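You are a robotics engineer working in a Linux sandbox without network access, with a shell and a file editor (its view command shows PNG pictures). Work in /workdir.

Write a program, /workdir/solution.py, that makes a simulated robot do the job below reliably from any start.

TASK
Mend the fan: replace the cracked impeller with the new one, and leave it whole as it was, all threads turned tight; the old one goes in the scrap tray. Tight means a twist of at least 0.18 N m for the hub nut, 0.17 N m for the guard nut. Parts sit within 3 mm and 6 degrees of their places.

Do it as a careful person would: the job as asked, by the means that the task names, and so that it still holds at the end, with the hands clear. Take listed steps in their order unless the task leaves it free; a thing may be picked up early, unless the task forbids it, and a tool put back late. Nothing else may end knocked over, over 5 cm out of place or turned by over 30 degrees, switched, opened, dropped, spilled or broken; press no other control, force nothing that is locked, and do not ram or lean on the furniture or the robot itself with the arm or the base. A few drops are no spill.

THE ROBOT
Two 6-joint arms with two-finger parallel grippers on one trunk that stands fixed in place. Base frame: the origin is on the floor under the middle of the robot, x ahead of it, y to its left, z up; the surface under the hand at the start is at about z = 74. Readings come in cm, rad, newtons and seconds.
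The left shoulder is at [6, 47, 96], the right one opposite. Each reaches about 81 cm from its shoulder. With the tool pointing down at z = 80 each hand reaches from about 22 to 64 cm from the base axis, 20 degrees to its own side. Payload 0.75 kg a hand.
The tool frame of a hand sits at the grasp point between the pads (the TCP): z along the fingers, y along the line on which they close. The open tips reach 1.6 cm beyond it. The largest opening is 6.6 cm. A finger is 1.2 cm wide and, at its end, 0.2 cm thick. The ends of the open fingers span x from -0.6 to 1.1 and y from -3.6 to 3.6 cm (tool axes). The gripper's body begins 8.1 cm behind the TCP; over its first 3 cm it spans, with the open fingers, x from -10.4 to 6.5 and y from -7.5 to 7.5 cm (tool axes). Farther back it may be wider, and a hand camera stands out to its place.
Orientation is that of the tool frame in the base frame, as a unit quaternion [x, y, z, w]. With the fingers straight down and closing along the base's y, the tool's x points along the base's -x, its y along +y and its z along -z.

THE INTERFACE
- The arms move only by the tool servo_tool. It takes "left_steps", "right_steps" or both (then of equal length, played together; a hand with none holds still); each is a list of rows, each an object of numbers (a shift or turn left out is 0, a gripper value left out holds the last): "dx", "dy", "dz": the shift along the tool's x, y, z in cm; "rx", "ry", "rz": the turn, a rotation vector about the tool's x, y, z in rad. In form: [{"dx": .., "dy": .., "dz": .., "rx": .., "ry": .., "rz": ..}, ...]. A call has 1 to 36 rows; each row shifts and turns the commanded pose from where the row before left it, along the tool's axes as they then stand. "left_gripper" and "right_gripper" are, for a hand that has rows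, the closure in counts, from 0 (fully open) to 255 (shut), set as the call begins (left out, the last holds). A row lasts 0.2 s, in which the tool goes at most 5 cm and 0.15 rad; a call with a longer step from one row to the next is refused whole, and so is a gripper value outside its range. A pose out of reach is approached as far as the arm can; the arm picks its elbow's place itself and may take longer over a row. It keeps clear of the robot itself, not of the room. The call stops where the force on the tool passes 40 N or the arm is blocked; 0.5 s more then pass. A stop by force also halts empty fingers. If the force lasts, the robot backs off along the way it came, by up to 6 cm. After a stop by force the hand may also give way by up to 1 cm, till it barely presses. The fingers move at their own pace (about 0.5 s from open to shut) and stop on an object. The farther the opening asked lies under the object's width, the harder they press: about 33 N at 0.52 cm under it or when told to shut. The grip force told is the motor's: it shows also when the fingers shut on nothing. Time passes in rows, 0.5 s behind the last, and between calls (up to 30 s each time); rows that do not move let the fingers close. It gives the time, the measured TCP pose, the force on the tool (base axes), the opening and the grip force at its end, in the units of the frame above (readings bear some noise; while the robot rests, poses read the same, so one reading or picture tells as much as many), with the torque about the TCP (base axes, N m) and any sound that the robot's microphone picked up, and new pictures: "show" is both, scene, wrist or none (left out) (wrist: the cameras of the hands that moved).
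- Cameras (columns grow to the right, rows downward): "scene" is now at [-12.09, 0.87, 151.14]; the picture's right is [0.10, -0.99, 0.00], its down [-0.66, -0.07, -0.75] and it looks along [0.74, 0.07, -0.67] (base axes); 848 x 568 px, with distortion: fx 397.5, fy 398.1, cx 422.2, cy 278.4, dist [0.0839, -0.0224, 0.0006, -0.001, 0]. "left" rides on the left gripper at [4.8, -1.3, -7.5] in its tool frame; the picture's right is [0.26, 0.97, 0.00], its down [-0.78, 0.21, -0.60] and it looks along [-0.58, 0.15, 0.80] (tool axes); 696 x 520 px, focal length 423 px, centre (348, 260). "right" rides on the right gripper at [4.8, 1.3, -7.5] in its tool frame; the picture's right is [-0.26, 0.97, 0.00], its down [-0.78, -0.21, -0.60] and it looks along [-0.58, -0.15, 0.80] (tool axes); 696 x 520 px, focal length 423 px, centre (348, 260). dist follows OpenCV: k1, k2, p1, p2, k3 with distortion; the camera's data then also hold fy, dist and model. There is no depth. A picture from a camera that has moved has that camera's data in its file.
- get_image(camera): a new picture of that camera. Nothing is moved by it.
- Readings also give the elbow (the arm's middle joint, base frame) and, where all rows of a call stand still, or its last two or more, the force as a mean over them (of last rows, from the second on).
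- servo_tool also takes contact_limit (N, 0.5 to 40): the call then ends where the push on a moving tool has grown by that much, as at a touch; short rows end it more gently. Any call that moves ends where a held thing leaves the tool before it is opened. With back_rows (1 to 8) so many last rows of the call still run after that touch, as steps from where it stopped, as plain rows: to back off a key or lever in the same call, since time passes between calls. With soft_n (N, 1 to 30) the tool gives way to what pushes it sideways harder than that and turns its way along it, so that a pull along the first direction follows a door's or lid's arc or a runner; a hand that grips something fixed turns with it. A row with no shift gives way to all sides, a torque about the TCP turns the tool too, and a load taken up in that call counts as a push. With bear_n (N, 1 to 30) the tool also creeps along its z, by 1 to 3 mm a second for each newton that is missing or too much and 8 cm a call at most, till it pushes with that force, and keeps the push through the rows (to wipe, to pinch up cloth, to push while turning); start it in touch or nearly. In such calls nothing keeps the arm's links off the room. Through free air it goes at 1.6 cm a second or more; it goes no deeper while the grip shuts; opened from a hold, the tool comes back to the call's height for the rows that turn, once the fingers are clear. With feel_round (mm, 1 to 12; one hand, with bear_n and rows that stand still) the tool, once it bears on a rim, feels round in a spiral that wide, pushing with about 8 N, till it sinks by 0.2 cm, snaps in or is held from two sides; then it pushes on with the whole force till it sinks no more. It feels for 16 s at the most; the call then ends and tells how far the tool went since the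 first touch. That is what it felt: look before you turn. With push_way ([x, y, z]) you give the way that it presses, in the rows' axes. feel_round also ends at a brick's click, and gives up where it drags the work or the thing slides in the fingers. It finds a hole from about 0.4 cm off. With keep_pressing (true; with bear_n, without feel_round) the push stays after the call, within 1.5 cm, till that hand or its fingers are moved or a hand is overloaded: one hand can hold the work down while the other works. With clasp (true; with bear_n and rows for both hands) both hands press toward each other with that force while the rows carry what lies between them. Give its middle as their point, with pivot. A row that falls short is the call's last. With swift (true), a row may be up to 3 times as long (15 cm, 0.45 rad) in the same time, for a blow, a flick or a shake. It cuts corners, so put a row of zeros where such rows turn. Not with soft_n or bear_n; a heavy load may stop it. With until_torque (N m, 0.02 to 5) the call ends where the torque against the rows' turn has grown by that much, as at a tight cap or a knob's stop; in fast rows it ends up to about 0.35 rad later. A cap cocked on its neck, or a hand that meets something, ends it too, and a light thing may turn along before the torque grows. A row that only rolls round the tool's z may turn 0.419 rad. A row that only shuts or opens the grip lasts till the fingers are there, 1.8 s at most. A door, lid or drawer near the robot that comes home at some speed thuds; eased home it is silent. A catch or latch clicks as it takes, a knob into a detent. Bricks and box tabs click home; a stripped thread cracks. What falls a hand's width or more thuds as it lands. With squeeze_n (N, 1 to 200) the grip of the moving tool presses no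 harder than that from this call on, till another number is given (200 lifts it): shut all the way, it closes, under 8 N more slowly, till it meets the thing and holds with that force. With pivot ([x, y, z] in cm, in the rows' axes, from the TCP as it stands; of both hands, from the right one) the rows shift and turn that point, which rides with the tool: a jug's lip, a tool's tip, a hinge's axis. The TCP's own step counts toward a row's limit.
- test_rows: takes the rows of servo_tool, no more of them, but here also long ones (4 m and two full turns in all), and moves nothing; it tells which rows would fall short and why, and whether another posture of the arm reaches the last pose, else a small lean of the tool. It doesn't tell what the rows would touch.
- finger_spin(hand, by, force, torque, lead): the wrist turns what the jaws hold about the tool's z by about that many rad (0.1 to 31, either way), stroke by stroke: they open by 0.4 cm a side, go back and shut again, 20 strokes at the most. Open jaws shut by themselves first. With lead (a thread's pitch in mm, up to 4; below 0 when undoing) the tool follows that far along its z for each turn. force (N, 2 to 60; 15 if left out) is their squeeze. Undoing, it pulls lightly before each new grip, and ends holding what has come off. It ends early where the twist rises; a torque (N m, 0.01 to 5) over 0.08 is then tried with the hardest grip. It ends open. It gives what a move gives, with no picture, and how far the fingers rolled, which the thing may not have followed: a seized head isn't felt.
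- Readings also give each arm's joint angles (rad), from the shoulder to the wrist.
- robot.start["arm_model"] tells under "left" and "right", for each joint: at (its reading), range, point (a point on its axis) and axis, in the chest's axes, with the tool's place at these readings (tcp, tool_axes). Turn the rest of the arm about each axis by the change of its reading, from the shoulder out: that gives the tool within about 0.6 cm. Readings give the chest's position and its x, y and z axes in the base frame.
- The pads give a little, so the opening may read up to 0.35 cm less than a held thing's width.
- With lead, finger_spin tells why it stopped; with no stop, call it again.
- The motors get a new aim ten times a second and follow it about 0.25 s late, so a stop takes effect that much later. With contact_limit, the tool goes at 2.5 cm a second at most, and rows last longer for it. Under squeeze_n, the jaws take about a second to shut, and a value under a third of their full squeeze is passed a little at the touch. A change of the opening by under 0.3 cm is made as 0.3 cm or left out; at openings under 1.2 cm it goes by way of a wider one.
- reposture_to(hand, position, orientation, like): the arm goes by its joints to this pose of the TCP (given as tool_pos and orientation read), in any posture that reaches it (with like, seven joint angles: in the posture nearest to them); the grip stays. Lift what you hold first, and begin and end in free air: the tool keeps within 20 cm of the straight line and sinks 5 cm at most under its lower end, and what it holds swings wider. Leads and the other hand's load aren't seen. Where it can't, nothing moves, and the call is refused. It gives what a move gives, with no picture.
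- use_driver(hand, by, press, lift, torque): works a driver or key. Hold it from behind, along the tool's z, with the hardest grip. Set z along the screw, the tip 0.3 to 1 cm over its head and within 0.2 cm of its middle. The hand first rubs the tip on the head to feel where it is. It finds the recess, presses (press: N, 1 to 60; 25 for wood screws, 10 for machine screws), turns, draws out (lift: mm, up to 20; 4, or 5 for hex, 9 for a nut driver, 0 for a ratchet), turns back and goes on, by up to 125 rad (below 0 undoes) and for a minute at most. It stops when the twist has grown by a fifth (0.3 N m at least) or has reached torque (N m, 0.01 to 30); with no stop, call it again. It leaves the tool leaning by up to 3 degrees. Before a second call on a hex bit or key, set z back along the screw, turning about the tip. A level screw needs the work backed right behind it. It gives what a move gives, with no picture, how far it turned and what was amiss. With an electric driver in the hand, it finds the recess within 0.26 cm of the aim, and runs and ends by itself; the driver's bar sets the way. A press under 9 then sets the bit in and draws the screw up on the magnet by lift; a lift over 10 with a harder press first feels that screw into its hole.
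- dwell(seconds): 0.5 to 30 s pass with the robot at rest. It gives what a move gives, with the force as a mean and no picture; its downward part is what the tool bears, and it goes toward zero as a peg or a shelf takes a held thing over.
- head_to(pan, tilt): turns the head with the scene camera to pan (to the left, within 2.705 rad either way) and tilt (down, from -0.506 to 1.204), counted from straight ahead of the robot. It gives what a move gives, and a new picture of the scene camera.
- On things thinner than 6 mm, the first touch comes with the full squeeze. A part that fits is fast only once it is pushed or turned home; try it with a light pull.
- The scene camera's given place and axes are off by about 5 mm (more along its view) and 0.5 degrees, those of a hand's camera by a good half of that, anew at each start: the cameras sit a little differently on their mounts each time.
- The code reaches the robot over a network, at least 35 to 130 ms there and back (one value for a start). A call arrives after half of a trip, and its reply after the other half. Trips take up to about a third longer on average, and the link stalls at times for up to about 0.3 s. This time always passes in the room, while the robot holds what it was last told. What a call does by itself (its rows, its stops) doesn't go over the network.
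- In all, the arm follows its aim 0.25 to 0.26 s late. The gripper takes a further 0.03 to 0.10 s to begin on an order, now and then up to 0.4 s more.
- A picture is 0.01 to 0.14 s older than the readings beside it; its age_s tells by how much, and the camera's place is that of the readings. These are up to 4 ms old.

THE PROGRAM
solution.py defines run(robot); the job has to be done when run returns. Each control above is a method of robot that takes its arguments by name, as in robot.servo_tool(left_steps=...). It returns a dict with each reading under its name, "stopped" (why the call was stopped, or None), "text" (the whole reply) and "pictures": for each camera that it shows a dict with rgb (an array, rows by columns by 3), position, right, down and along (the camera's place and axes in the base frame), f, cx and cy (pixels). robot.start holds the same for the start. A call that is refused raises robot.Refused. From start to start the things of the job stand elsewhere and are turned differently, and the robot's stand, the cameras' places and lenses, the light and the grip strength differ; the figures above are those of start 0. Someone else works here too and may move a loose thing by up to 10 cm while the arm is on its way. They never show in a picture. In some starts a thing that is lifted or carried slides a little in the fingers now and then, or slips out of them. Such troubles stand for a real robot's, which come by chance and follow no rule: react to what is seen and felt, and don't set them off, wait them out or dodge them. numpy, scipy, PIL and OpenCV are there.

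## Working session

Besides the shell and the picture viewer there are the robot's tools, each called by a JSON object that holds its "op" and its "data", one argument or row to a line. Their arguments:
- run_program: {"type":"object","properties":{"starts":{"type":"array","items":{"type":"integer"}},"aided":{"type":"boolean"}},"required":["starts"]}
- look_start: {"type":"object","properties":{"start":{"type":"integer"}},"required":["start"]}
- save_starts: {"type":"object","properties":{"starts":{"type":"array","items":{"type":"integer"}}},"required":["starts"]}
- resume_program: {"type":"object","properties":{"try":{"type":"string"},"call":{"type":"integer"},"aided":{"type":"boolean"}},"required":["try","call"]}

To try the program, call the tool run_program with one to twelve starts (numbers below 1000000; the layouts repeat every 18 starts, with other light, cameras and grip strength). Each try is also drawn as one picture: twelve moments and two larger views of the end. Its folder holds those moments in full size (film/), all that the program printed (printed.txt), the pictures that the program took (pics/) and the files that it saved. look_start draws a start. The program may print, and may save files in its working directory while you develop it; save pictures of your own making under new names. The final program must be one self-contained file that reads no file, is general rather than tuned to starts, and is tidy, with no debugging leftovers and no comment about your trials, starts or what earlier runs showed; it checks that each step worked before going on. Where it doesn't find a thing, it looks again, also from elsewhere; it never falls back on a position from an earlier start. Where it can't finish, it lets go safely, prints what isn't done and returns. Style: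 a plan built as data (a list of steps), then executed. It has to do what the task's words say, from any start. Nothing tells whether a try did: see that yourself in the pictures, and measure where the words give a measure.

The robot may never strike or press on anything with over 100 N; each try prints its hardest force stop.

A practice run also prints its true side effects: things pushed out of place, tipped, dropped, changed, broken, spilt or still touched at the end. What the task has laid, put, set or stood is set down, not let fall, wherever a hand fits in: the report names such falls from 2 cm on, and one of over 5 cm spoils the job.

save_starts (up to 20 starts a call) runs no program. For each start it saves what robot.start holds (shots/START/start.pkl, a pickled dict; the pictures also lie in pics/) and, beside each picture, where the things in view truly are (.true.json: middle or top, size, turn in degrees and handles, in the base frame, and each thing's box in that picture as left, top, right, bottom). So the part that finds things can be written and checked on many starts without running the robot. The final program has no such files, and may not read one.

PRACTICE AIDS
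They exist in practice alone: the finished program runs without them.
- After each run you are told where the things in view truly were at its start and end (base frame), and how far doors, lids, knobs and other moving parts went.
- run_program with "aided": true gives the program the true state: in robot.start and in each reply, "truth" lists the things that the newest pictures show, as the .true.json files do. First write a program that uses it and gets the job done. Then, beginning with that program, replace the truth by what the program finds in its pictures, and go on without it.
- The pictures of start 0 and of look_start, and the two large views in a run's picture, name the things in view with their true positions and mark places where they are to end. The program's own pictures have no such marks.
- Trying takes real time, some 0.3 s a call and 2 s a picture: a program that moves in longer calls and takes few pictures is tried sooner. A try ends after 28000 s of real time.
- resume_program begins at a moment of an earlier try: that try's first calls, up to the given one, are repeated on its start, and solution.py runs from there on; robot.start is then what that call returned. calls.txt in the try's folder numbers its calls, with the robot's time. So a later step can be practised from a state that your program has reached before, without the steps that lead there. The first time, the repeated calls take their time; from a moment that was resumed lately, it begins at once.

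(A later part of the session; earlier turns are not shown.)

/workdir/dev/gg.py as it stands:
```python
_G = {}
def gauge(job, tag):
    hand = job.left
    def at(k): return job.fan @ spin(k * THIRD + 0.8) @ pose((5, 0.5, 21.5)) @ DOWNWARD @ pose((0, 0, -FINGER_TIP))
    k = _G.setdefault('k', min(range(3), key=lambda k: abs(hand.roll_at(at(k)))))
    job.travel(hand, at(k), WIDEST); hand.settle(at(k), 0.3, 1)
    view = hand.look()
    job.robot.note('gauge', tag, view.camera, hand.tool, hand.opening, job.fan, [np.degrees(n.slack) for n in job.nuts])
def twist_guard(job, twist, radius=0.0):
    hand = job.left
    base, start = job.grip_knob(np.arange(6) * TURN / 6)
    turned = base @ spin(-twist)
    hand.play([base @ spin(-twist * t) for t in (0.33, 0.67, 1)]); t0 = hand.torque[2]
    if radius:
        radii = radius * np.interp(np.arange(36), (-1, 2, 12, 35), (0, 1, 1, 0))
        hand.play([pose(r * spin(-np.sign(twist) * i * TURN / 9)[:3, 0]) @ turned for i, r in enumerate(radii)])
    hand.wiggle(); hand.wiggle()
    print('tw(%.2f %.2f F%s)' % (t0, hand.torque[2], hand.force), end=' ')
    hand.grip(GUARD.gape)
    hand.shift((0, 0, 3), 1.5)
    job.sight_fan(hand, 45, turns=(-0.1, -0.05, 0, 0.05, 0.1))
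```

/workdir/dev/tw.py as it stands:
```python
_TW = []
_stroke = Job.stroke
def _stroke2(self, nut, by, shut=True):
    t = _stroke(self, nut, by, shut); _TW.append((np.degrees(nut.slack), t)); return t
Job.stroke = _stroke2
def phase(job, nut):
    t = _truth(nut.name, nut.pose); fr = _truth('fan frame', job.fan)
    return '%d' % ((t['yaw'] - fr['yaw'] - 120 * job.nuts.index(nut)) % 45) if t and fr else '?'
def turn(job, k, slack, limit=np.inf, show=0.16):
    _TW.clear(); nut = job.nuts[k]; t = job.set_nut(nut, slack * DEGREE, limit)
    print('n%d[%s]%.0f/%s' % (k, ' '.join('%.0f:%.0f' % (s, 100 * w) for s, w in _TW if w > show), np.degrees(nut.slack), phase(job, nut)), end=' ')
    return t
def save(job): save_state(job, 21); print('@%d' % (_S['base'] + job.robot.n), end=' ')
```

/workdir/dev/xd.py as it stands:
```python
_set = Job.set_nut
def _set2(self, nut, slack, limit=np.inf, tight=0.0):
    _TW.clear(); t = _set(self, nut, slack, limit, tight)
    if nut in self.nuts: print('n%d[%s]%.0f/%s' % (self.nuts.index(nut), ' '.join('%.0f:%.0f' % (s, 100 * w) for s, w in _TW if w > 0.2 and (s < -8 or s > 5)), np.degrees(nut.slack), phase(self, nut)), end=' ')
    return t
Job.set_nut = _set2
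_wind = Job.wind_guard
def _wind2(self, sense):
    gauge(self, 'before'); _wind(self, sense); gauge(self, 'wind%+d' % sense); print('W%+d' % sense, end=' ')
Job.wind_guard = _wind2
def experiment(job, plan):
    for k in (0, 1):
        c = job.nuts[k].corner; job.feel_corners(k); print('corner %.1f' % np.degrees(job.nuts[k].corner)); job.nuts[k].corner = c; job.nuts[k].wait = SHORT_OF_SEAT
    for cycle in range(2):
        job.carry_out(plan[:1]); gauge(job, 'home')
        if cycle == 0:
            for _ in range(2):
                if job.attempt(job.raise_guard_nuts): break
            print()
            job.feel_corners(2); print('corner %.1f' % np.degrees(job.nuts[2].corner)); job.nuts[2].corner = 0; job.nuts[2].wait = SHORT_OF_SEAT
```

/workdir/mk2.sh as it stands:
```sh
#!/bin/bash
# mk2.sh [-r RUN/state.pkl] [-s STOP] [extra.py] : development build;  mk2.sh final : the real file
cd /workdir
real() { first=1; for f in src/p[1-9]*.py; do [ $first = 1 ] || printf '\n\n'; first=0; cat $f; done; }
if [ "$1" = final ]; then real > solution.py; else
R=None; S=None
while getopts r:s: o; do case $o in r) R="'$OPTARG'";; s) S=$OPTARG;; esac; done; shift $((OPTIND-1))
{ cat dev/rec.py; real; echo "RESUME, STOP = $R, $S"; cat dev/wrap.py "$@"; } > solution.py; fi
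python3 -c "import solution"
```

```bash
cd /workdir && cat src/p6_bench.py
```

```text
# ---------------------------------------------------------------- the bench: finding, taking and setting down

FAN_DOUBT = (1, 1, 1, 0.06, 0.06, 0.1)
NEAR_DOUBT = (0.5, 0.5, 0.5, 0.02, 0.02, 0.04)
PART_DOUBT = (0.6, 0.6, 0.6, 0.05, 0.05, 0.1)
NUT_DOUBT = (0.4, 0.4, 0.3, 0.001, 0.001, 0.001)
RESTS = {"left": (28, 52, 102), "right": (30, -38, 102)}
LOOKOUTS = {"left": [(40, 45, 100), (38, 22, 100), (52, 35, 100)], "right": [(38, -22, 100), (35, -3, 100)]}
TABLE_MIDDLE = np.array([45, 15, TABLE])
PAD_MIDDLE = pose((0.07, 0, 0))
SHORT_OF_SEAT = 15 * DEGREE

# outlines: upright and fallen; width: the opening that holds it; gape: the opening that goes round it;
# tips: their height over its foot in the grip; slant: the tilt at which a fallen nut rests
Kind = namedtuple("Kind", "outlines hulls width gape tips top radius colour slant")
GUARD_NUT = Kind((guard_nut, fallen_guard_nut), NUT_HULLS, 2.3, 3.2, 1.25, D.nut_top, D.nut_r, BLUE, 1.19)
HUB_NUT = Kind((hub_nut, fallen_hub_nut), HUB_NUT_HULLS, 2.8, 4.0, 1.1, D.hub_nut_top, D.hub_nut_r, RED, 1.0)
IMPELLER = Kind((impeller, impeller), IMPELLER_HULLS, 4.28, 5.6, 2.9, D.hub_top, 7.5, ANY, None)
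GUARD = Kind((loose_guard, loose_guard), guard_hulls(), 3.78, 5.2, 3.26, D.knob_top - D.rim_top, 10.8, DARK, None)


class Part:
    """A part of the fan. Its seat is given in the fan's frame; a nut's angles are counted from there, anticlockwise."""

    def __init__(self, name, kind, seat, fitted=True, angle=0.0):
        self.__dict__.update(kind._asdict())
        self.name, self.kind, self.seat, self.fitted = name, kind, seat, fitted
        self.is_nut = kind.slant is not None
        self.pose, self.astray = None, False
        self.hold = None                                     # the tool's pose in its frame, where the usual grip can't be had
        self.angle = self.snug = self.easy = angle           # where it is turned to, where it bears, and where it last ran easily
        self.corner, self.counted = 0.0, True                # where a guard nut has a corner towards its spoke, and whether that is sure
        self.wait = SHORT_OF_SEAT                            # the slack at which it waits for the others

    @property
    def shape(self):
        return self.outlines[self.hold is not None]

    @property
    def doubt(self):
        return NUT_DOUBT if self.is_nut and self.hold is None else PART_DOUBT

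    @property
    def slack(self):
        return self.angle - self.snug

    @property
    def place(self):
        return self.seat @ pose((0, 0, PITCH * self.slack / TURN), (0, 0, self.angle))


def found(fit, what, least=0.5):
    if fit.support < least or fit.count < 8:
        raise Trouble("the %s doesn't show where it should be" % what)
    return fit.pose


def intrusion(relief, T, opening):
    """How deep the hand at pose T would reach into things."""
    points = apply(T, hand_points(opening))
    return max((relief[cells(points)] - points[:, 2]).max(), 0)


class Bench:
    def __init__(self, robot):
        self.robot = robot
        self.left, self.right = Hand(robot, "left"), Hand(robot, "right")
        self.nuts = [Part("guard nut", GUARD_NUT, post(k, D.nut_seat), angle=-k * THIRD) for k in range(3)]
        self.guard = Part("guard", GUARD, GUARD_SEAT)
        self.hub_nut = Part("hub nut", HUB_NUT, pose((0, 0, D.hub_seat)))
        self.old = Part("cracked impeller", IMPELLER, pose((0, 0, D.hub_foot)))
        self.new = Part("new impeller", IMPELLER, self.old.seat, fitted=False)
        self.parts = self.nuts + [self.guard, self.hub_nut, self.old, self.new]
        self.fan = self.tray = self.free = self.tall = self.bearing = None
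        self.skew = np.zeros(3)                              # from the head's chart to the left arm's readings
        camera = robot.start["pictures"]["scene"]
        now, wanted = np.array(camera["along"]), TABLE_MIDDLE - camera["position"]
        self.gaze = np.array(robot.start["head pan, tilt"]) + [
            np.arctan2(wanted[1], wanted[0]) - np.arctan2(now[1], now[0]), np.arcsin(now[2]) - np.arcsin(wanted[2] / length(wanted))]

    # ---- getting about

    @property
    def floor(self):
        return TABLE if self.fan is None else max(self.fan[2, 3], TABLE - 0.5)

    def loose(self, but):
        return [part for part in self.parts if not (part.fitted or part is but)]

    def relief(self, but):
        """How high things stand over each cell, leaving out one part."""
        heights = np.where(GRID[..., 0] < ROBOT_FRONT + 1, 7.5, 25.0 * self.tall)
        fan, posts = self.fan[:3, 3], [(self.fan @ post(k))[:3, 3] for k in range(3)]
        heights[distance_from(self.tray[:3, 3]) < 12] = D.tray_top - 0.5
        heights[distance_from(fan) < 8.6] = D.ring_z[0] if self.guard.fitted else D.rim_top
        heights[distance_from(fan) < 7.4] = D.ring_z[0] if self.guard.fitted else D.hub_foot + 2
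        drums = [(fan, 2.2, D.knob_top if self.guard.fitted else D.shaft_top)] + [(place, 1.3, D.nut_seat + 2) for place in posts]
        for part in self.loose(but):
            drums += [(part.pose[:3, 3], min(part.radius, 2.2), part.top), (part.pose[:3, 3], part.radius, 0.6 * part.top)]
        for place, radius, top in drums:
            heights = np.maximum(heights, top * (distance_from(place) < radius))
        return self.floor + ndimage.maximum_filter(heights, 5)

    def handy_turn(self, hand, part, T, held, roll):
        """The turn about its axis with which a part is best put at T: clear of things, at ease, and near a roll of the wrist.

        Gives its drawback first.
        """
        relief, options = self.relief(part), []
        for turn in np.arange(36) * TURN / 36:
            tool = T @ spin(turn) @ inverse(held)
            drawback = hand.strain(tool) + 2 * intrusion(relief, tool, part.gape)
            if drawback < np.inf:
                options.append((drawback + 0.1 * abs(hand.roll_at(tool) - roll), drawback, turn))
        return min(options)[1:] if options else (np.inf, 0.0)

    def travel(self, hand, T, width=None):
        upended = any(part.astray or part.hold is not None for part in self.parts if not part.is_nut)
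        hand.travel(T, self.floor + (26 if upended else 21.5 if hand.load is self.guard else 19.5), width)

    def rest(self, hand):
        T = hand.over(pose(RESTS[hand.side]), 0, 0.0)
        if hand.load:
            T = pose(np.r_[RESTS[hand.side][:2], TABLE + 22])
            T = T @ spin(self.handy_turn(hand, hand.load, T, hand.held, hand.wrist)[1]) @ inverse(hand.held)
        if length(difference(T, nudged(hand.aim, -hand.lag))) > 0.1:
            self.travel(hand, T)

    def views(self):
        """Pictures of the table: from the head with the arms aside, then from the hands."""
        for pan in (0, 0.2, -0.2):
            for hand in (self.right, self.left):
                self.rest(hand)
            yield undistorted(self.robot.head_to(pan=float(self.gaze[0] + pan), tilt=float(self.gaze[1]))["pictures"]["scene"])
        for hand in (self.left, self.right):
            for place in [] if hand.load else LOOKOUTS[hand.side]:
                for roll in (0.0, 2.6):
                    self.travel(hand, hand.over(pose(place), 0, roll), WIDEST)
                    yield hand.look()
                    if hand is self.right:
                        self.rest(hand)
            self.rest(hand)

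    def seek(self, spot, what):
        for view in self.views():
            T = spot(view)
            if T is not None:
                return view, T
        raise Trouble("the %s is nowhere to be seen" % what)

    # ---- the fan

    def fan_shape(self):
        if self.guard.fitted:
            return together(plate, guard, *(mounted(nut.place, guard_nut) if nut.fitted else mounted(post(k), eyelet)
                                            for k, nut in enumerate(self.nuts)))
        if self.hub_nut.fitted:
            return together(frame, mounted(self.hub_nut.place, hub_nut))
        return together(frame, mounted(self.old.seat, hub)) if self.old.fitted or self.new.fitted else frame

    def sight_fan(self, hand, reach=30, doubt=FAN_DOUBT, turns=(0,), lifts=(0,)):
        view = hand.look_past_load()
        self.fan = found(locate(view, self.fan_shape(), self.fan, doubt, reach, turns, lifts), "fan", 0.42)
        return view

    def spot_any_fan(self, view):
        if all(nut.fitted for nut in self.nuts):
            return spot_fan(view)
        level = pose(np.r_[self.fan[:2, 3], TABLE]) @ spin(heading(self.fan))
        reach = int(12 * view.f / length(level[:3, 3] - view.camera[:3, 3]))
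        fit = locate(view, self.fan_shape(), level, (1, 1, 0.3, 0.01, 0.01, 0.1), min(reach, 150), np.arange(-0.5, 0.51, 0.1))
        return fit.pose if fit.support > 0.45 and fit.count > 100 else None

    def find_fan(self, hand):
        """Looks at the whole fan from above, and about the table if it isn't there."""
        for last in (False, True):
            self.travel(hand, hand.over(pose(self.fan[:3, 3]), 26, 0.0), GUARD_NUT.gape)
            try:
                return self.sight_fan(hand, 72, turns=(-0.08, 0, 0.08), lifts=(-1, 0, 1))
            except Trouble:
                if last:
                    raise
                self.fan = self.seek(self.spot_any_fan, "fan")[1]

    # ---- parts that have been moved or have fallen

    def look_round(self, hand, part, place, distances):
        """Pictures of a place from several sides, each from the least distance at which the hand fits in."""
        relief, taken = self.relief(part), []
        for distance, bearing in product(distances, heading(hand.tool) + np.arange(12) * TURN / 12):
            T = pose(place) @ spin(bearing) @ DOWNWARD @ pose(-apply(hand.mount, distance * UP))
            if all(abs(wrap(bearing - other)) > 1.5 for other in taken) and intrusion(relief + 3, T, WIDEST) == 0 and hand.strain(T) < 1:
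                taken.append(bearing)
                self.travel(hand, T, WIDEST)
                yield hand.look()

    def suspects(self, view, part):
        """Poses at which a picture shows something like a part, other than its fellows."""
        fellows = [self.fan @ other.place if other.fitted else other.pose for other in self.parts if other.kind is part.kind and other is not part]
        if not part.is_nut:
            tops = [view.camera[:3, 3] + view.rays(middle)[0] * view.f * D.knob_r / radius for middle, radius in discs(view)]
            fits = [tumbled(view, part.shape, part.top, top) for top in tops if -4 < top[2] - TABLE < 24]
            poses = [fit.pose for fit in sorted(fits, key=lambda fit: -fit.support) if fit.support > 0.65 and fit.count > 100]
            flat = spot_impeller(view) if part is self.new and view.camera[2, 3] > TABLE + 60 else None
            return [T for T in poses + [flat] if T is not None and all(length((T - other)[:2, 3]) > 6 for other in fellows)]
        poses = []
        for height in (0, D.hub_foot + 2, D.ring_z[2]):
            places = spot_nuts(view, part.colour, part.radius, height)
            for other in fellows:
                seen = view.on_plane(view.project(apply(other, UP)), TABLE + height + 1.2)[0, :2]
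                places.sort(key=lambda place: length(place - seen))
                places = places[1:] if places and length(places[0] - seen) < 4 else places
            poses += [pose(np.r_[place, TABLE + height]) for place in places
                      if (length(place - self.fan[:2, 3]) < 11 if height else not self.tall[cells(place)])]
        return poses

    def inspect(self, hand, part, T):
        """The pose of a part that is suspected at T, from close by; None if it isn't there. A nut is seen from two sides."""
        tilts = (part.slant, np.pi / 2) if T[2, 3] < TABLE + 1 else np.arange(1, 6) * np.pi / 6
        supports = []
        for view in self.look_round(hand, part, apply(T, 0.6 * part.top * UP), (20, 26, 32, 38)[not part.is_nut:]):
            near = [S for S in self.suspects(view, part) if length((S - T)[:3, 3]) < 4.5]
            if near and not part.is_nut:
                return best(refine([(view, part.shape)], near[0] @ spin(turn), PART_DOUBT) for turn in np.arange(12) * THIRD / 12).pose
            if near:
                T = min(near, key=lambda S: length((S - T)[:3, 3]))
                turns = [spin(heading(part.pose)), DOWNWARD] + [spin(a) @ tip(tilt) for a, tilt in product(np.arange(12) * TURN / 12, tilts)]
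                fits = [refine([(view, part.outlines[1])], T @ pose(1.3 * UP) @ turn @ pose(-1.3 * UP), (1, 1, 1, 0.02, 0.02, 0.2)) for turn in turns]
                supports.append([fit.support for fit in fits])
            if len(supports) == 2:
                break
        if supports and np.mean(supports, 0).max() > 0.6:
            return fits[np.mean(supports, 0).argmax()].pose

    def hunt(self, hand, part):
        """Finds a part that has gone astray, and a grip for it."""
        last, tried = np.r_[part.pose[:2, 3], TABLE + 3], []
        for view in chain(self.look_round(hand, part, last, (34, 40)), self.views()):
            for T in sorted(self.suspects(view, part), key=lambda T: length(T[:3, 3] - last) // 3):
                if all(length((T - other)[:3, 3]) > 3 for other in tried):
                    tried.append(T)
                    T = self.inspect(hand, part, T)
                    if T is not None:
                        part.pose = T
                        self.choose_grip(hand, part)
                        part.astray = part.counted = False
                        return
        raise Trouble("the %s is nowhere to be seen" % part.name)

    def choose_grip(self, hand, part):
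        """Keeps to the usual grip if the part stands on the table with room about it, or else finds the best other one."""
        relief, part.hold = self.relief(part), None
        if part.pose[2, 2] > 0.98 and part.pose[2, 3] < self.floor + 2.5 and hand.reaches(hand.over(part.pose, part.top + 2, lean=0.3)):
            if part is self.guard:
                part.pose = min((part.pose @ spin(k * THIRD) for k in range(3)), key=lambda T: abs(hand.roll_at(hand.over(T @ spin(self.bearing), 3))))
            T = self.grasp(hand, part, part.tips, *self.usual_grip(hand, part))
            if hand.strain(T) < np.inf and intrusion(relief, lifted(T, 0.5), part.gape) == 0:
                return
        options = []
        for bearing, lean in product(np.arange(24) * TURN / 24, np.arange(-2.7, 0.8, 0.1) if part.is_nut else np.arange(-0.6, 0.65, 0.1)):
            hold = pose((part.tips + 0.5) * UP) @ spin(bearing) @ DOWNWARD @ tip(lean) @ pose((0.55 - FINGER_TIP) * UP) @ PAD_MIDDLE
            T = part.pose @ hold
            depth = intrusion(relief - 0.3, T, part.gape + 0.8)
            if T[2, 2] < -0.6 and depth < 2.5:
                crooked = 2 * max(-0.8 - lean, 0) + 0.2 * (lean > 0) if part.is_nut else 1.1 * abs(lean)
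                options.append((np.arccos(min(1, -T[2, 2])) + 3 * depth + crooked, hold))
        for _, hold in sorted(options, key=lambda option: option[0]):
            if hand.strain(part.pose @ hold) < 0.5 and hand.reaches(part.pose @ hold @ pose(-6 * UP)):
                part.hold = hold
                return
        raise Trouble("the %s lies where it can't be got at" % part.name)

    # ---- taking parts

    def sight(self, hand, part, reach=18, turns=(0,), lifts=(0,), doubt=None):
        """Looks at a part, with no reach if it is gripped; a guard nut's ridges correct its angle."""
        view = hand.look()
        if part.fitted and part.kind is GUARD_NUT:
            self.fan = refine([(view, self.fan_shape())], self.fan, NEAR_DOUBT, (12, 8, 6, 4, 3, 2)).pose
            part.pose = pose(part.pose[:3, 3], (self.fan @ part.place)[:3, :3])
        fit = locate(view, part.shape, part.pose, doubt or part.doubt, reach, turns, lifts)
        for T in self.suspects(view, part) if fit.support < 0.5 and not (part.is_nut or part.fitted) else ():
            if length((T - part.pose)[:3, 3]) < 6:
                T = T @ spin(-heading(inverse(part.pose) @ T))
                fit = best([fit] + [refine([(view, part.shape)], T @ spin(turn), PART_DOUBT) for turn in np.arange(-3, 4) * 0.1])
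        part.astray = not part.fitted
        part.pose, part.astray = found(fit, part.name, 0.5 if reach else 0.3), False
        if part.shape is guard_nut:
            slip = knurl(view, part.pose) or 0.0
            part.pose = part.pose @ spin(slip)
            part.angle += slip * part.fitted

    def usual_grip(self, hand, part):
        """The wrist's roll and the tool's lean with which an upright part is taken."""
        leans = part.kind is IMPELLER and part.hold is None
        return -2.8 if part.is_nut else None, hand.lean_for(part.pose, part.top + (7 if part.fitted else 2)) if leans else None

    def coming_hold(self, hand, part):
        """The pose that a part will have in the tool's frame, once it is taken."""
        return inverse(self.grasp(hand, part, part.tips, *self.usual_grip(hand, part))) @ part.pose

    def grasp(self, hand, part, tips, roll=None, lean=None):
        if part.hold is not None:
            return part.pose @ part.hold @ pose((part.tips - tips) * UP)
        T = part.pose @ spin(self.bearing) if part is self.guard else part.pose
        return hand.over(T, tips, roll, lean) @ PAD_MIDDLE

    def centre(self, hand, part, tips, within, roll=None, lean=None, there=False):
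        """Brings the open fingers to the middle of a part, by sight."""
        for attempt in range(4):
            if attempt or not there:
                hand.settle(self.grasp(hand, part, tips, roll, lean), within)
            self.sight(hand, part)
            miss = difference(hand.tool, self.grasp(hand, part, tips, roll, lean))
            miss = max(length(miss[:2]), abs(miss[2]) / 1.5)
            if miss < within:
                return
        if miss > 0.4:
            raise Trouble("the fingers don't get to the middle of the %s" % part.name)

    def check_grip(self, hand, part):
        if abs(hand.opening - part.width) > 0.3:
            raise Trouble("the fingers didn't close on the %s" % part.name)

    def sight_load(self, hand):
        """Finds anew how the load sits in the fingers: it may have slid, turned, or swung between the pads."""
        part, view = hand.load, hand.look()
        turns = np.arange(-5, 6) * 0.03 if part is self.guard else (0,)
        fit = refine([(view, part.shape)], hand.tool @ hand.held, part.doubt)
        for swing in (0, 0.12, -0.12, 0.25, -0.25, 0.4, -0.4, 0.55, -0.55):
            if fit.support < 0.6 or (swing == 0 and part is self.guard):
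                guess = hand.tool @ pose(1.3 * UP) @ tip(swing) @ pose(-1.3 * UP) @ hand.held
                fit = max(fit, locate(view, part.shape, guess, part.doubt, 30, turns), key=lambda fit: (fit.support - 0.2) * fit.count)
            if part.is_nut:
                break
        T = found(fit, part.name + " in the fingers", 0.35)
        if part.shape is guard_nut:
            T = T @ spin(knurl(view, T) or 0.0)
        hand.held = inverse(hand.tool) @ T

    def lift(self, hand, part, height, step, force):
        """Lifts the gripped part; tells whether it came."""
        hand.load, hand.held = part, inverse(hand.tool) @ part.pose
        fitted, part.fitted, part.astray = part.fitted, False, False
        if hand.pull(height, step, force, part.pose[:3, 2] if fitted else UP):
            hand.load, part.fitted, part.astray = None, fitted, not fitted
            return False
        if part.is_nut and part.hold is not None:
            self.right_load(hand)
        else:
            self.sight_load(hand)
        return True

    def right_load(self, hand):
        """Counts a fallen nut as upright at the lean of the hand that stands it up, or else brings it nearer to that."""
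        lean = np.arctan2(hand.held[0, 2], -hand.held[2, 2])
        lean = np.clip(lean if lean > -1.22 else lean + hand.load.slant, -0.75, 0.5)
        hand.held = pose(apply(hand.held, 1.5 * UP)) @ inverse(DOWNWARD @ tip(lean)) @ pose(-1.5 * UP)

    def pick(self, hand, part, roll=None, lean=None, height=3.0, step=1.0):
        """Takes a part that has just been seen from above."""
        self.centre(hand, part, part.top + (0.9 if part.hold is None else 1.6), 0.2, roll, lean)
        self.centre(hand, part, part.tips, 0.12, roll, lean)
        hand.grip(0)
        part.astray = not part.fitted
        self.check_grip(hand, part)
        if not self.lift(hand, part, height, step, 15):
            raise Trouble("the %s sticks" % part.name)

    def take(self, hand, part):
        """Takes a loose part, in whatever grip can be had."""
        if hand.load is part:
            return
        if part.astray:
            self.hunt(hand, part)
        usual, (roll, lean) = part.hold is None, self.usual_grip(hand, part)
        self.travel(hand, self.grasp(hand, part, part.top + 5, roll, lean), part.gape if usual else part.gape + 0.8)
        turns = (0,) if part.is_nut else np.arange(0, TURN / 5, 0.1) if lean is not None else (-0.1, 0, 0.1)
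        self.sight(hand, part, 75, turns, (-1, 0, 1), (1, 1, 1) + part.doubt[3:])
        self.pick(hand, part, roll, lean, 3.0 if usual else 7.0)

    def recover(self, part):
        """Sees to it that a loose part can be had in the usual grip."""
        if part.astray:
            self.hunt(self.left, part)
        if part.hold is not None:
            self.park(part)

    # ---- setting parts down

    def parking_spot(self, part, avoid=()):
        """A clear place on the table within the left arm's easy reach; the guard's is kept free from the first."""
        things = [(other.pose, other.radius) for other in self.loose(part)] + [(T, 3) for T in avoid]
        if part is not self.guard and self.guard.fitted and self.old.fitted:
            things.append((self.parking_spot(self.guard), GUARD.radius))
        fan = pose(-self.skew) @ self.fan
        free = self.free & ~covered(apply(fan, PLATE_CORNERS))
        for T, radius in things:
            free &= distance_from(T[:3, 3] - self.skew) > radius
        reach, apart = distance_from(self.left.shoulder - self.skew[:2]), distance_from(fan[:3, 3])
        wanted = part.radius + (6 if part.is_nut else 3)
        cost = (3 * np.maximum(wanted - clearance(free), 0) + 5 * np.maximum(23.5 - apart, 0) + 0.05 * apart
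                + 0.2 * np.maximum(np.abs(reach - 43) - 9, 0) + 5 * np.maximum(np.abs(reach - 42) - 14.5, 0))
        return pose(np.r_[GRID[np.unravel_index(cost.argmin(), cost.shape)] + self.skew[:2], self.fan[2, 3]])

    def hover(self, hand, part):
        """Carries the load to over a place that is clear and has room for the hand; gives the pose it is to have there."""
        options = []
        while len(options) < 10 and sum(drawback < 1 for drawback, _ in options) < 3:
            T = self.parking_spot(part, [T for _, T in options])
            drawback, turn = self.handy_turn(hand, part, T, hand.held, hand.wrist)
            options.append((drawback, T @ spin(turn)))
            if drawback < 1:
                self.travel(hand, lifted(options[-1][1], 6) @ inverse(hand.held))
                chart = Chart(hand.look_past_load())
                under = chart.seen & (distance_from(T[:3, 3]) < part.radius + 2)
                if (under & ~chart.wood).sum() <= 0.25 * under.sum():
                    return options[-1][1]
        T = min(options[::-1], key=lambda option: max(option[0], 1))[1]
        self.travel(hand, lifted(T, 6) @ inverse(hand.held))
        return T

    def let_go(self, hand):
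        part, hand.load = hand.load, None
        part.pose, part.astray = hand.tool @ hand.held, not part.fitted
        hand.grip(part.gape)
        hand.shift((0, 0, 3.5), 1)
        if part.hold is None or not part.is_nut:
            self.sight(hand, part, 30, (0,) if part.is_nut else (-0.1, -0.05, 0, 0.05, 0.1))

    def set_down(self, hand, part):
        """Stands the load on the table, and lets go once it bears."""
        T = self.hover(hand, part)
        if not part.is_nut:
            with suppress(Trouble):
                self.sight_load(hand)
        hand.move(lifted(T, 2.5) @ inverse(hand.held))
        if not hand.lower(5.5, 0.3, 6):
            raise Trouble("the %s doesn't come to rest" % part.name)
        self.let_go(hand)

    def park(self, part):
        """Leaves a part standing on the table, where it can be had in the usual grip."""
        hand = self.left
        for _ in range(4):
            self.take(hand, part)
            self.set_down(hand, part)
            if part.astray:
                self.hunt(hand, part)
            elif part.hold is not None:
                self.choose_grip(hand, part)
            if part.hold is None:
                return
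        raise Trouble("the %s doesn't stand up" % part.name)
```

```bash
cd /workdir && ./mk2.sh -r 054:21 dev/tw.py dev/gg.py dev/xd.py && cat dev/wrap.py dev/tw.py dev/gg.py | head -120
```

```text
# ---- development only: logging, checkpoints, resuming
import pickle, os, sys, time, traceback, functools
np.set_printoptions(precision=2, suppress=True, linewidth=250)
_S = dict(robot=None, job=None, depth=0, t=0.0, base=0, f=None)
def log(*a):
    _S['f'].write('%7.1f #%d %s%s\n' % (_S['t'], _S['base'] + _S['robot'].n, '  ' * _S['depth'], ' '.join(str(x) for x in a))); _S['f'].flush()
def _short(x):
    if isinstance(x, Part): return x.name + (str(_S['job'].nuts.index(x)) if x in _S['job'].nuts else '')
    if isinstance(x, Hand): return x.side[0].upper()
    if isinstance(x, Job): return ''
    if isinstance(x, np.ndarray): return '%s@%.0f' % (x[:3, 3], np.degrees(heading(x))) if x.shape == (4, 4) else str(x) if x.size < 8 else 'arr'
    if isinstance(x, (float, np.floating)): return '%.2f' % x
    if isinstance(x, (tuple, list)): return '(' + ','.join(_short(y) for y in x[:6]) + ')'
    if isinstance(x, (View, np.bool_, bool)) or callable(x): return str(x) if not isinstance(x, View) and not callable(x) else '.'
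    return str(x)
def traced(cls, name, after=None, enter=True):
    fn = getattr(cls, name, None)
    if fn is None: return
    @functools.wraps(fn)
    def wrapped(*a, **k):
        head = name + ' ' + ' '.join(_short(x) for x in a) + ' ' + ' '.join('%s=%s' % (n, _short(x)) for n, x in k.items())
        if enter: log(head)
        _S['depth'] += 1
        try: r = fn(*a, **k)
        except Exception as e:
            if not getattr(e, 'logged', 0): log('!!', name, repr(e), '' if isinstance(e, Trouble) else traceback.format_exc()[-900:])
            e.logged = 1; raise
        finally: _S['depth'] -= 1
        if after: log('=' if enter else head + ' =', after(r, *a))
        return r
    setattr(cls, name, wrapped)
def _truth(name, T):
    tr = _S['robot'].truth or []
    c = [t for t in tr if t['name'].endswith(name) and 'centre' in t]
    return min(c, key=lambda t: length(np.array(t['centre'][:2]) - T[:2, 3])) if c and T is not None else None
def _partinfo(part):
    job = _S['job']; t = _truth(part.name, part.pose); fr = _truth('fan frame', job.fan); s = _short(part.pose)
    if 'nut' in part.name:
        s += ' ang %.0f slack %.0f' % (np.degrees(part.angle), np.degrees(part.slack))
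        if t and fr and part.fitted:
            s += ' angerr %.0f' % wrap(np.degrees(part.angle + heading(part.seat)) - (t['yaw'] - fr['yaw']), 360)
        elif t: s += ' headerr %.0f' % wrap(np.degrees(heading(part.pose)) - t['yaw'] - 90, 360)
    return s + (' true %s y%s t%s' % (t['centre'], t['yaw'], t['tilt']) if t else '')
def _faninfo():
    job = _S['job']; fr = _truth('fan frame', job.fan)
    return _short(job.fan) + ' tilt %.1f' % np.degrees(np.arccos(min(1, job.fan[2, 2]))) + (' true %s y%s t%s' % (fr['centre'][:2], fr['yaw'] + 90, fr['tilt']) if fr else '')
def _hs(h): return 'p %s F %s w %.2f' % (h.tool[:3, 3], h.force, h.opening)
_read = Hand.read
def _read2(self, reply):
    _read(self, reply); _S['t'] = reply['time_s']; extra = reply.get('text', '').split('head pan')[-1].split('\n', 1)[1:]
    if _S['job'] and (reply.get('stopped') or extra): log('REPLY', reply.get('stopped'), extra, _hs(self))
Hand.read = _read2
_look = Hand.look
def _look2(self):
    v = _look(self); f = sys._getframe(1); names = []
    while f and len(names) < 3:
        if f.f_code.co_name not in ('wrapped', 'look_past_load'): names.append(f.f_code.co_name)
        f = f.f_back
    self.robot.note('pic', '/'.join(names[::-1]), v.camera, self.tool, self.opening); return v
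Hand.look = _look2
_found = found
def found(fit, what, *a, **k):
    _S['fit'] = 'sup %.2f n%d' % (fit.support, fit.count)
    try: return _found(fit, what, *a, **k)
    except Trouble: log('!! fit', what, _S['fit'], _short(fit.pose)); raise
for _n in dir(Job):
    if _n.startswith('_') or _n in ('carry_out', 'attempt', 'fan_shape', 'grasp', 'grip_height', 'check_grip', 'views', 'travel', 'rest', 'loose', 'relief', 'usual_grip', 'coming_hold', 'look_round', 'place_in_tray') or not callable(getattr(Job, _n)): continue
    if _n == 'sight_fan': traced(Job, _n, lambda r, j, *a: _S['fit'] + ' ' + _faninfo(), False)
    elif _n == 'sight': traced(Job, _n, lambda r, j, h, p, *a: _S['fit'] + ' ' + _partinfo(p) + ' off %s' % (inverse(h.tool) @ p.pose)[:3, 3], False)
    elif _n == 'sight_load': traced(Job, _n, lambda r, j, h: _S['fit'] + ' held %s tilt %.1f w %.2f' % (_short(h.held), np.degrees(np.arccos(min(1, (h.tool @ h.held)[2, 2]))), h.opening), False)
    elif _n == 'stroke': traced(Job, _n, lambda r, j, nut, *a: 'tw %.2f ang %.0f slack %.0f F %s' % (r, np.degrees(nut.angle), np.degrees(nut.slack), j.left.force), False)
    elif _n in ('creep', 'lift', 'set_nut', 'seek', 'spot_any_fan', 'drive_home'): traced(Job, _n, lambda r, *a: _short(r))
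    elif _n in ('parking_spot', 'handy_turn', 'suspects'): traced(Job, _n, lambda r, *a: _short(r), False)
    elif _n == 'inspect': traced(Job, _n, lambda r, j, h, p, T: 'None' if r is None else _short(r) + ' axis %s' % r[:3, 2])
    elif _n in ('hunt', 'choose_grip'): traced(Job, _n, lambda r, j, h, p: _partinfo(p) + ' axis %s hold %s' % (p.pose[:3, 2], None if p.hold is None else (p.hold[:3, 2], (p.pose @ p.hold)[:3, 2])))
    elif _n == 'find_tray': traced(Job, _n, lambda r, j: _short(j.tray) + str(_truth('tray', j.tray) and _truth('tray', j.tray)['centre']))
    else: traced(Job, _n)
traced(Hand, 'tap', lambda r, h, *a: '%s %s' % (r, _hs(h)), False)
for _n in ('lower', 'pull'): traced(Hand, _n, lambda r, h, *a: '%s %s' % (r, _hs(h)), False)
for _n in ('poise', 'settle'): traced(Hand, _n, lambda r, h, T, *a: 'miss %s lag %s' % (difference(T, h.tool)[:3], h.lag[:3]), False)
traced(Hand, 'travel', lambda r, h, *a: _hs(h), False)
_PLAIN = (np.ndarray, float, int, bool, type(None), np.floating, np.bool_, str)
def _pack(x, job):
    if isinstance(x, Part): return ('__part', job.parts.index(x))
    if isinstance(x, dict): return ('__dict', [(_pack(k, job), _pack(v, job)) for k, v in x.items()])
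    if isinstance(x, (list, set)): return ('__' + type(x).__name__, [_pack(v, job) for v in x])
    return x
def _unpack(x, job):
    if isinstance(x, tuple) and x and isinstance(x[0], str):
        if x[0] == '__part': return job.parts[x[1]]
        if x[0] == '__dict': return {_unpack(k, job): _unpack(v, job) for k, v in x[1]}
        if x[0] == '__list': return [_unpack(v, job) for v in x[1]]
        if x[0] == '__set': return {_unpack(v, job) for v in x[1]}
    return x
def _owners(job): return [job, job.left, job.right] + job.parts
def save_state(job, index):
    skip = {'latest', 'robot', 'left', 'right', 'nuts', 'parts', 'guard', 'hub_nut', 'old', 'new', 'kind', 'name', 'seat', 'is_nut'} | set(Kind._fields)
    st = [{k: _pack(v, job) for k, v in o.__dict__.items() if k not in skip} for o in _owners(job)]
    n = _S['base'] + job.robot.n
    pickle.dump((index, n, st), open('state_%02d_%d.pkl' % (index, n), 'wb'))
import re, glob
NUMBER = int((re.search(r'start(\d+)', os.getcwd()) or [0, 0])[1])
def _resume_file():
    """RESUME is RUN/state.pkl, or 'RUNNUMBER:STEP' (the first checkpoint of that step in that run of this start)"""
    if ':' not in RESUME: return '/workdir/runs/' + RESUME
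    number, step = RESUME.split(':')
    return min(glob.glob('/workdir/runs/%s_start%d/state_%02d_*.pkl' % (number, NUMBER, int(step))), key=lambda f: int(f.split('_')[-1][:-4]))
def run(robot):
    _S['robot'] = robot = Recorder(robot); _S['f'] = open('log.txt', 'w'); t0 = time.process_time()
    _S['job'] = job = Job(robot); first = 0
    if RESUME:
        first, _S['base'], st = pickle.load(open(_resume_file(), 'rb'))
        _S['base'] -= 0
        for o, d in zip(_owners(job), st): o.__dict__.update({k: _unpack(v, job) for k, v in d.items()})
    def hook(index, step):
        def hooked(job, *a):
            save_state(job, index); log('==== STEP', index, PLAN[index][0])
            if index == STOP: raise SystemExit
```

{"op": "resume_program", "data": {
  "try": "054_start31",
  "call": 926,
  "aided": true
}}

```text
start 31: the program ran to its end; ended at 4009 s after 1902 calls; force stops 0; side effects: none; picture: runs/058_start31/film.png
truly, at the start (base frame, cm): fan frame middle [43.5, 16.4, 79.7], turned -126.0 degrees; new impeller middle [52.3, 42.8, 76.0], turned -81.0 degrees; fan guard middle [44.3, 15.7, 86.3], turned -126.0 degrees; hub nut middle [43.5, 16.4, 85.0], turned -126.0 degrees; guard nut middle [51.5, 10.5, 85.7], turned -126.0 degrees; guard nut middle [44.5, 26.2, 85.7], turned -126.0 degrees; guard nut middle [34.4, 12.4, 85.7], turned -126.0 degrees; cracked impeller middle [43.5, 16.4, 81.8], turned -126.0 degrees; fan scrap top [46.4, -18.1, 74.4], turned -81.0 degrees; scrap tray middle [46.4, -18.1, 75.7], turned -81.0 degrees
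truly, at the end (base frame, cm): fan frame middle [31.8, 14.9, 79.7], turned -131.0 degrees; new impeller middle [31.8, 14.9, 81.8], turned -11.0 degrees; fan guard middle [32.6, 14.2, 86.3], turned -131.0 degrees; hub nut middle [31.8, 14.9, 85.0], turned -32.0 degrees; guard nut middle [39.3, 8.5, 85.7], turned -31.0 degrees; guard nut middle [33.7, 24.6, 85.7], turned 41.0 degrees; guard nut middle [22.5, 11.7, 85.7], turned -18.0 degrees; cracked impeller middle [45.6, -17.9, 76.4], turned -141.0 degrees; fan scrap top [46.4, -18.1, 74.4], turned -81.0 degrees; scrap tray middle [46.4, -18.1, 75.7], turned -81.0 degrees
n2[]280/38 n1[]280/37 n0[]281/38 n2[-11:24 -14:25 -17:33]-17/11 n0[156:28]157/4 n0[]278/37 n2[]281/40 corner -5.8
n0[-9:29 -13:35 -14:38]-14/13 n1[202:40]201/5 n1[]280/38 n0[-12:29]281/38 corner 0.0
n0[]15/38 n1[]16/33 n2[]16/36 W+1 n0[-10:26 -13:36 -14:33]-14/10 n1[-13:37 -14:41]-13/4 n2[-9:26 -13:39]-14/8 done: the fan is mended
n0[-10:27]15/38 n1[]16/33 n2[-11:21]17/37 W-1 n2[]281/32 n1[]280/28 n0[]281/33 
n1[-48:28 -50:24 -53:34]-53/9 n2[210:27]209/6 n2[]283/32 n1[]281/36 corner 0.0
n0[]13/40 n1[]17/33 n2[]15/36 W+1 n0[-10:30 -12:36 -14:31]-14/10 n1[-9:42 -11:43 -12:51]-10/7 n2[-9:26 -12:40 -13:59]-13/8 done: the fan is mended
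t 4009 calls 2828 cpu 91
```

```bash
cd /workdir && cat dev/tw.py dev/gg.py; grep -n "drive_home\|start_thread\|feel_corners\|unscrew\|==== \|!!" runs/058_start31/log.txt | cut -c1-140
```

```text
_TW = []
_stroke = Job.stroke
def _stroke2(self, nut, by, shut=True):
    t = _stroke(self, nut, by, shut); _TW.append((np.degrees(nut.slack), t)); return t
Job.stroke = _stroke2
def phase(job, nut):
    t = _truth(nut.name, nut.pose); fr = _truth('fan frame', job.fan)
    return '%d' % ((t['yaw'] - fr['yaw'] - 120 * job.nuts.index(nut)) % 45) if t and fr else '?'
def turn(job, k, slack, limit=np.inf, show=0.16):
    _TW.clear(); nut = job.nuts[k]; t = job.set_nut(nut, slack * DEGREE, limit)
    print('n%d[%s]%.0f/%s' % (k, ' '.join('%.0f:%.0f' % (s, 100 * w) for s, w in _TW if w > show), np.degrees(nut.slack), phase(job, nut)), end=' ')
    return t
def save(job): save_state(job, 21); print('@%d' % (_S['base'] + job.robot.n), end=' ')
_G = {}
def gauge(job, tag):
    hand = job.left
    def at(k): return job.fan @ spin(k * THIRD + 0.8) @ pose((5, 0.5, 21.5)) @ DOWNWARD @ pose((0, 0, -FINGER_TIP))
    k = _G.setdefault('k', min(range(3), key=lambda k: abs(hand.roll_at(at(k)))))
    job.travel(hand, at(k), WIDEST); hand.settle(at(k), 0.3, 1)
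    view = hand.look()
    job.robot.note('gauge', tag, view.camera, hand.tool, hand.opening, job.fan, [np.degrees(n.slack) for n in job.nuts])
def twist_guard(job, twist, radius=0.0):
    hand = job.left
    base, start = job.grip_knob(np.arange(6) * TURN / 6)
    turned = base @ spin(-twist)
    hand.play([base @ spin(-twist * t) for t in (0.33, 0.67, 1)]); t0 = hand.torque[2]
    if radius:
        radii = radius * np.interp(np.arange(36), (-1, 2, 12, 35), (0, 1, 1, 0))
        hand.play([pose(r * spin(-np.sign(twist) * i * TURN / 9)[:3, 0]) @ turned for i, r in enumerate(radii)])
    hand.wiggle(); hand.wiggle()
    print('tw(%.2f %.2f F%s)' % (t0, hand.torque[2], hand.force), end=' ')
    hand.grip(GUARD.gape)
    hand.shift((0, 0, 3), 1.5)
    job.sight_fan(hand, 45, turns=(-0.1, -0.05, 0, 0.05, 0.1))
1: 1450.2 #929 feel_corners  0 
106: 1636.2 #1061   drive_home  guard nut2 
306: 1834.8 #1244 feel_corners  1 
316: 1860.6 #1262   drive_home  guard nut0 
503: 2035.6 #1432 ==== STEP 21 tighten the guard nuts
508: 2035.6 #1432     unscrew  guard nut0 
561: 2146.7 #1485       start_thread  guard nut0 
613: 2231.0 #1535     unscrew  guard nut1 
658: 2311.9 #1576       start_thread  guard nut1 
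710: 2396.2 #1626     unscrew  guard nut2 
753: 2470.9 #1664       start_thread  guard nut2 
989: 2826.1 #1923   drive_home  guard nut0 
1018: 2854.8 #1947   drive_home  guard nut1 
1045: 2880.6 #1969   drive_home  guard nut2 
1328: 3262.6 #2267 feel_corners  2 
1338: 3286.6 #2282   drive_home  guard nut1 
1530: 3488.3 #2459 ==== STEP 21 tighten the guard nuts
1535: 3488.3 #2459     unscrew  guard nut1 
1580: 3571.7 #2499       start_thread  guard nut1 
1807: 3898.6 #2743   drive_home  guard nut0 
1843: 3949.3 #2777   drive_home  guard nut1 
1871: 3971.8 #2799   drive_home  guard nut2 
```

```bash
cd /workdir && sed -n '658,709p;1018,1044p' runs/058_start31/log.txt | cut -c1-175
```

```text
 2311.9 #1576       start_thread  guard nut1 
 2311.9 #1576         recover  guard nut1 
 2311.9 #1576         take  L guard nut1 
 2321.6 #1578         travel L [36.09 22.65 93.37]@-58 93.05 None  = p [35.92 22.55 93.27] F [-1.6  0.  -1.3] w 2.31
 2321.6 #1579         sight_load  L  = sup 1.00 n26 held [-0.41  0.01  3.28]@180 tilt 2.9 w 2.31
 2321.6 #1579         sight_fan  L 45 turns=(-0.05,0,0.05) = sup 0.77 n186 [33.55 13.88 73.73]@-42 tilt 1.0 true [34.0, 13.0] y-40.0 t0
 2326.4 #1581         poise L [35.95 22.97 91.98]@-85 0.15  = miss [ 0.11 -0.1  -0.04] lag [-0.15 -0.58 -0.87]
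 2326.4 #1582         sight_fan  L 18 (0.50,0.50,0.50,0.02,0.02,0.04)  = sup 0.77 n119 [33.6  13.88 73.74]@-42 tilt 1.1 true [34.0, 13.0] y-40.0 t0
 2332.0 #1585         poise L [35.94 22.86 89.1 ]@-85  = miss [-0.06 -0.14  0.03] lag [-0.2  -0.52 -0.82]
 2332.0 #1586         sight_load  L  = sup 0.95 n26 held [-0.37  0.    3.25]@179 tilt 0.9 w 2.31
 2332.0 #1586         sight_fan  L 18 (0.50,0.50,0.50,0.02,0.02,0.04)  = sup 0.79 n86 [33.6  13.82 73.69]@-43 tilt 1.0 true [34.0, 13.0] y-40.0 t0
 2334.2 #1587         poise L [35.43 22.8  88.87]@-85 0.15  = miss [-0.03 -0.13 -0.13] lag [-0.21 -0.58 -0.88]
 2339.7 #1594         lower L 1.50 0.10 3  = True p [35.46 22.75 88.34] F [0.6 1.3 6.3] w 2.31
 2339.7 #1594         feel_for  [35.91 22.87 88.34]@-85 0.06 0.11 0.12 
 2343.1 #1595           tap L [35.91 22.87 88.34]@-85  = [-0.05 -0.01 -0.22] p [35.86 22.86 88.12] F [0.8 1.7 3.6] w 2.31
 2343.1 #1595         follow_load  guard nut1 
 2343.1 #1596           sight_load  L  = sup 0.69 n26 held [-0.34 -0.01  3.2 ]@178 tilt 1.5 w 2.31
 2344.8 #1597         stroke  guard nut1 -1.73 False  = tw 0.06 ang -79 slack 2058 F [-3.2  3.7 10.2]
 2344.8 #1597         follow_load  guard nut1 
 2344.8 #1598           sight_load  L  = sup 0.96 n26 held [-0.32 -0.02  3.19]@179 tilt 0.8 w 2.31
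 2346.5 #1599         stroke  guard nut1 -1.73 False  = tw 0.06 ang -179 slack 1958 F [-0.6  4.4  6.3]
 2346.5 #1599         follow_load  guard nut1 
 2346.5 #1600           sight_load  L  = sup 0.92 n25 held [-0.28 -0.02  3.11]@179 tilt 2.9 w 2.31
 2348.2 #1601         stroke  guard nut1 -1.74 False  = tw 0.01 ang -279 slack 1858 F [0.3 1.4 3.1]
 2348.2 #1601         follow_load  guard nut1 
 2348.2 #1602           sight_load  L  = sup 0.89 n26 held [-0.26 -0.01  3.05]@177 tilt 2.4 w 2.31
 2351.8 #1606         pull L 2.10 0.30 6  = True p [35.67 23.03 88.01] F [-1.7  4.   6.7] w 2.31
 2351.8 #1606       spin_to  guard nut1 -27.76 
 2351.8 #1606         regrip  guard nut1 -2.88 
 2355.8 #1607           centre  L guard nut1 1.25 0.22 -2.88 there=True
 2355.8 #1608             sight  L guard nut1  = sup 0.69 n36 [35.34 23.25 84.86]@169 ang -269 slack 1868 angerr -40 true [35.4, 22.8, 86.2] y122.0 t0 off [-0.45 -0.02  2.79]
 2362.0 #1610             settle L [35.4  23.13 87.86]@-55 0.22  = miss [ 0.03  0.23 -0.15] lag [ 0.16 -0.43 -0.5 ]
 2362.0 #1611             sight  L guard nut1  = sup 0.80 n36 [35.35 23.28 84.83]@170 ang -269 slack 1869 angerr -40 true [35.4, 22.8, 86.2] y122.0 t0 off [-0.26 -0.17  3.18]
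 2365.2 #1612             settle L [35.44 23.13 87.84]@-55 0.22  = miss [ 0.06 -0.16  0.1 ] lag [ 0.21 -0.59 -0.4 ]
 2365.2 #1613             sight  L guard nut1  = sup 0.68 n33 [35.34 23.28 84.87]@170 ang -269 slack 1869 angerr -40 true [35.4, 22.8, 86.2] y122.0 t0 off [0.1  0.06 2.87]
 2369.4 #1614         stroke  guard nut1 -5.77 True  = tw 0.03 ang -599 slack 1538 F [-4.5  2.8  1.7]
 2369.4 #1614         regrip  guard nut1 -2.88 
 2373.6 #1615           centre  L guard nut1 1.25 0.22 -2.88 there=True
 2373.6 #1616             sight  L guard nut1  = sup 0.80 n36 [35.3  23.34 84.78]@-161 ang -600 slack 1538 angerr -40 true [35.3, 22.9, 86.1] y151.0 t0 off [-0.12 -0.03  2.91]
 2377.8 #1617         stroke  guard nut1 -5.76 True  = tw 0.08 ang -928 slack 1209 F [ 0.2 -0.6 -1.1]
 2377.8 #1617         regrip  guard nut1 -2.88 
 2381.8 #1618           centre  L guard nut1 1.25 0.22 -2.88 there=True
 2381.8 #1619             sight  L guard nut1  = sup 0.70 n36 [35.26 23.37 84.66]@-130 ang -928 slack 1209 angerr -40 true [35.3, 22.9, 86.0] y-177.0 t0 off [-0.11  0.02  2.98
 2386.0 #1620         stroke  guard nut1 -5.76 True  = tw 0.04 ang -1257 slack 881 F [-1.5  0.2  1.4]
 2386.0 #1620         regrip  guard nut1 -2.88 
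 2390.0 #1621           centre  L guard nut1 1.26 0.22 -2.88 there=True
 2390.0 #1622             sight  L guard nut1  = sup 0.79 n36 [35.25 23.37 84.56]@-99 ang -1257 slack 880 angerr -40 true [35.3, 22.9, 86.0] y-146.0 t0 off [-0.18 -0.02  3.01]
 2394.2 #1623         stroke  guard nut1 -5.76 True  = tw 0.01 ang -1586 slack 552 F [-1.2  0.9  0.9]
 2394.2 #1623       release  guard nut1 
 2395.2 #1625         sight  L guard nut1  = sup 0.80 n36 [35.28 23.24 84.58]@-69 ang -1587 slack 550 angerr -40 true [35.3, 22.9, 85.9] y-116.0 t0 off [-0.1  -0.03  2.88]
 2396.2 #1626     raise_guard_nuts  
 2396.2 #1626       unclamp_guard  
 2854.8 #1947   drive_home  guard nut1 
 2854.8 #1947     set_nut  guard nut1 -0.24 0.45 0.31 
 2854.8 #1947       straddle  guard nut1 -2.88 
 2857.0 #1948         travel L [35.55 24.07 90.65]@-54 93.59 3.20  = p [35.58 24.02 91.51] F [ 0.7 -0.6  1.2] w 3.18
 2857.0 #1949         sight_fan  L 45 turns=(-0.05,0,0.05) = sup 0.69 n200 [32.36 14.69 73.71]@-43 tilt 1.3 true [32.9, 13.8] y-41.0 t0
 2857.0 #1949         centre  L guard nut1 2.70 0.20 -2.88 
 2863.6 #1951           settle L [34.77 23.93 88.97]@-55 0.20  = miss [-0.12 -0.03  0.02] lag [ 0.17 -0.62 -0.78]
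 2863.6 #1952           sight  L guard nut1  = sup 0.88 n36 [34.73 23.97 84.38]@115 ang -2122 slack 16 angerr -40 true [34.7, 23.5, 85.7] y67.0 t0 off [-0.01  0.16  4.57]
 2863.6 #1952         centre  L guard nut1 1.50 0.15 -2.88 
 2869.8 #1954           settle L [34.78 23.85 87.63]@-55 0.15  = miss [-0.04  0.    0.09] lag [ 0.25 -0.62 -0.79]
 2869.8 #1955           sight  L guard nut1  = sup 0.80 n35 [34.76 23.9  84.4 ]@115 ang -2122 slack 16 angerr -40 true [34.7, 23.5, 85.7] y67.0 t0 off [-0.02  0.04  3.14]
 2871.3 #1956       creep  guard nut1 -37.55 0.45 
 2872.1 #1957         stroke  guard nut1 -0.16 False  = tw 0.07 ang -2131 slack 7 F [ 0.  -0.4  0.5]
 2872.8 #1958         stroke  guard nut1 -0.06 False  = tw 0.10 ang -2134 slack 4 F [-0.3 -0.2  1.5]
 2873.6 #1959         stroke  guard nut1 -0.06 False  = tw 0.11 ang -2137 slack 0 F [-0.5 -0.6  1.8]
 2874.4 #1960         stroke  guard nut1 -0.06 False  = tw 0.10 ang -2141 slack -3 F [1.1 0.2 1.8]
 2875.4 #1961         stroke  guard nut1 -0.06 False  = tw 0.02 ang -2144 slack -7 F [ 0.6  0.7 -0.2]
 2876.2 #1962         stroke  guard nut1 -0.06 False  = tw 0.17 ang -2147 slack -10 F [0.8 0.2 2.9]
 2877.0 #1963         stroke  guard nut1 -0.06 False  = tw 0.37 ang -2150 slack -13 F [ 1.4 -2.1 -0.1]
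 2877.0 #1964         sight  L guard nut1 0  = sup 0.73 n24 [34.78 23.99 84.33]@86 ang -2150 slack -13 angerr -40 true [34.7, 23.5, 85.7] y39.0 t0 off [-0.09  0.02  3.21]
 2878.0 #1965         stroke  guard nut1 -0.02 False  = tw 0.41 ang -2151 slack -14 F [ 0.  -0.2  2.1]
 2878.0 #1966         sight  L guard nut1 0  = sup 0.73 n24 [34.8  23.95 84.38]@86 ang -2151 slack -13 angerr -40 true [34.7, 23.5, 85.7] y38.0 t0 off [-0.05  0.02  3.16]
 2878.0 #1966       = 0.41
 2878.0 #1966       release  guard nut1 
 2879.6 #1968         sight  L guard nut1  = sup 0.82 n36 [34.77 23.99 84.34]@86 ang -2151 slack -13 angerr -40 true [34.7, 23.5, 85.7] y38.0 t0 off [-0.02  0.05  3.2 ]
 2880.6 #1969     = 0.41
 2880.6 #1969   = True
```

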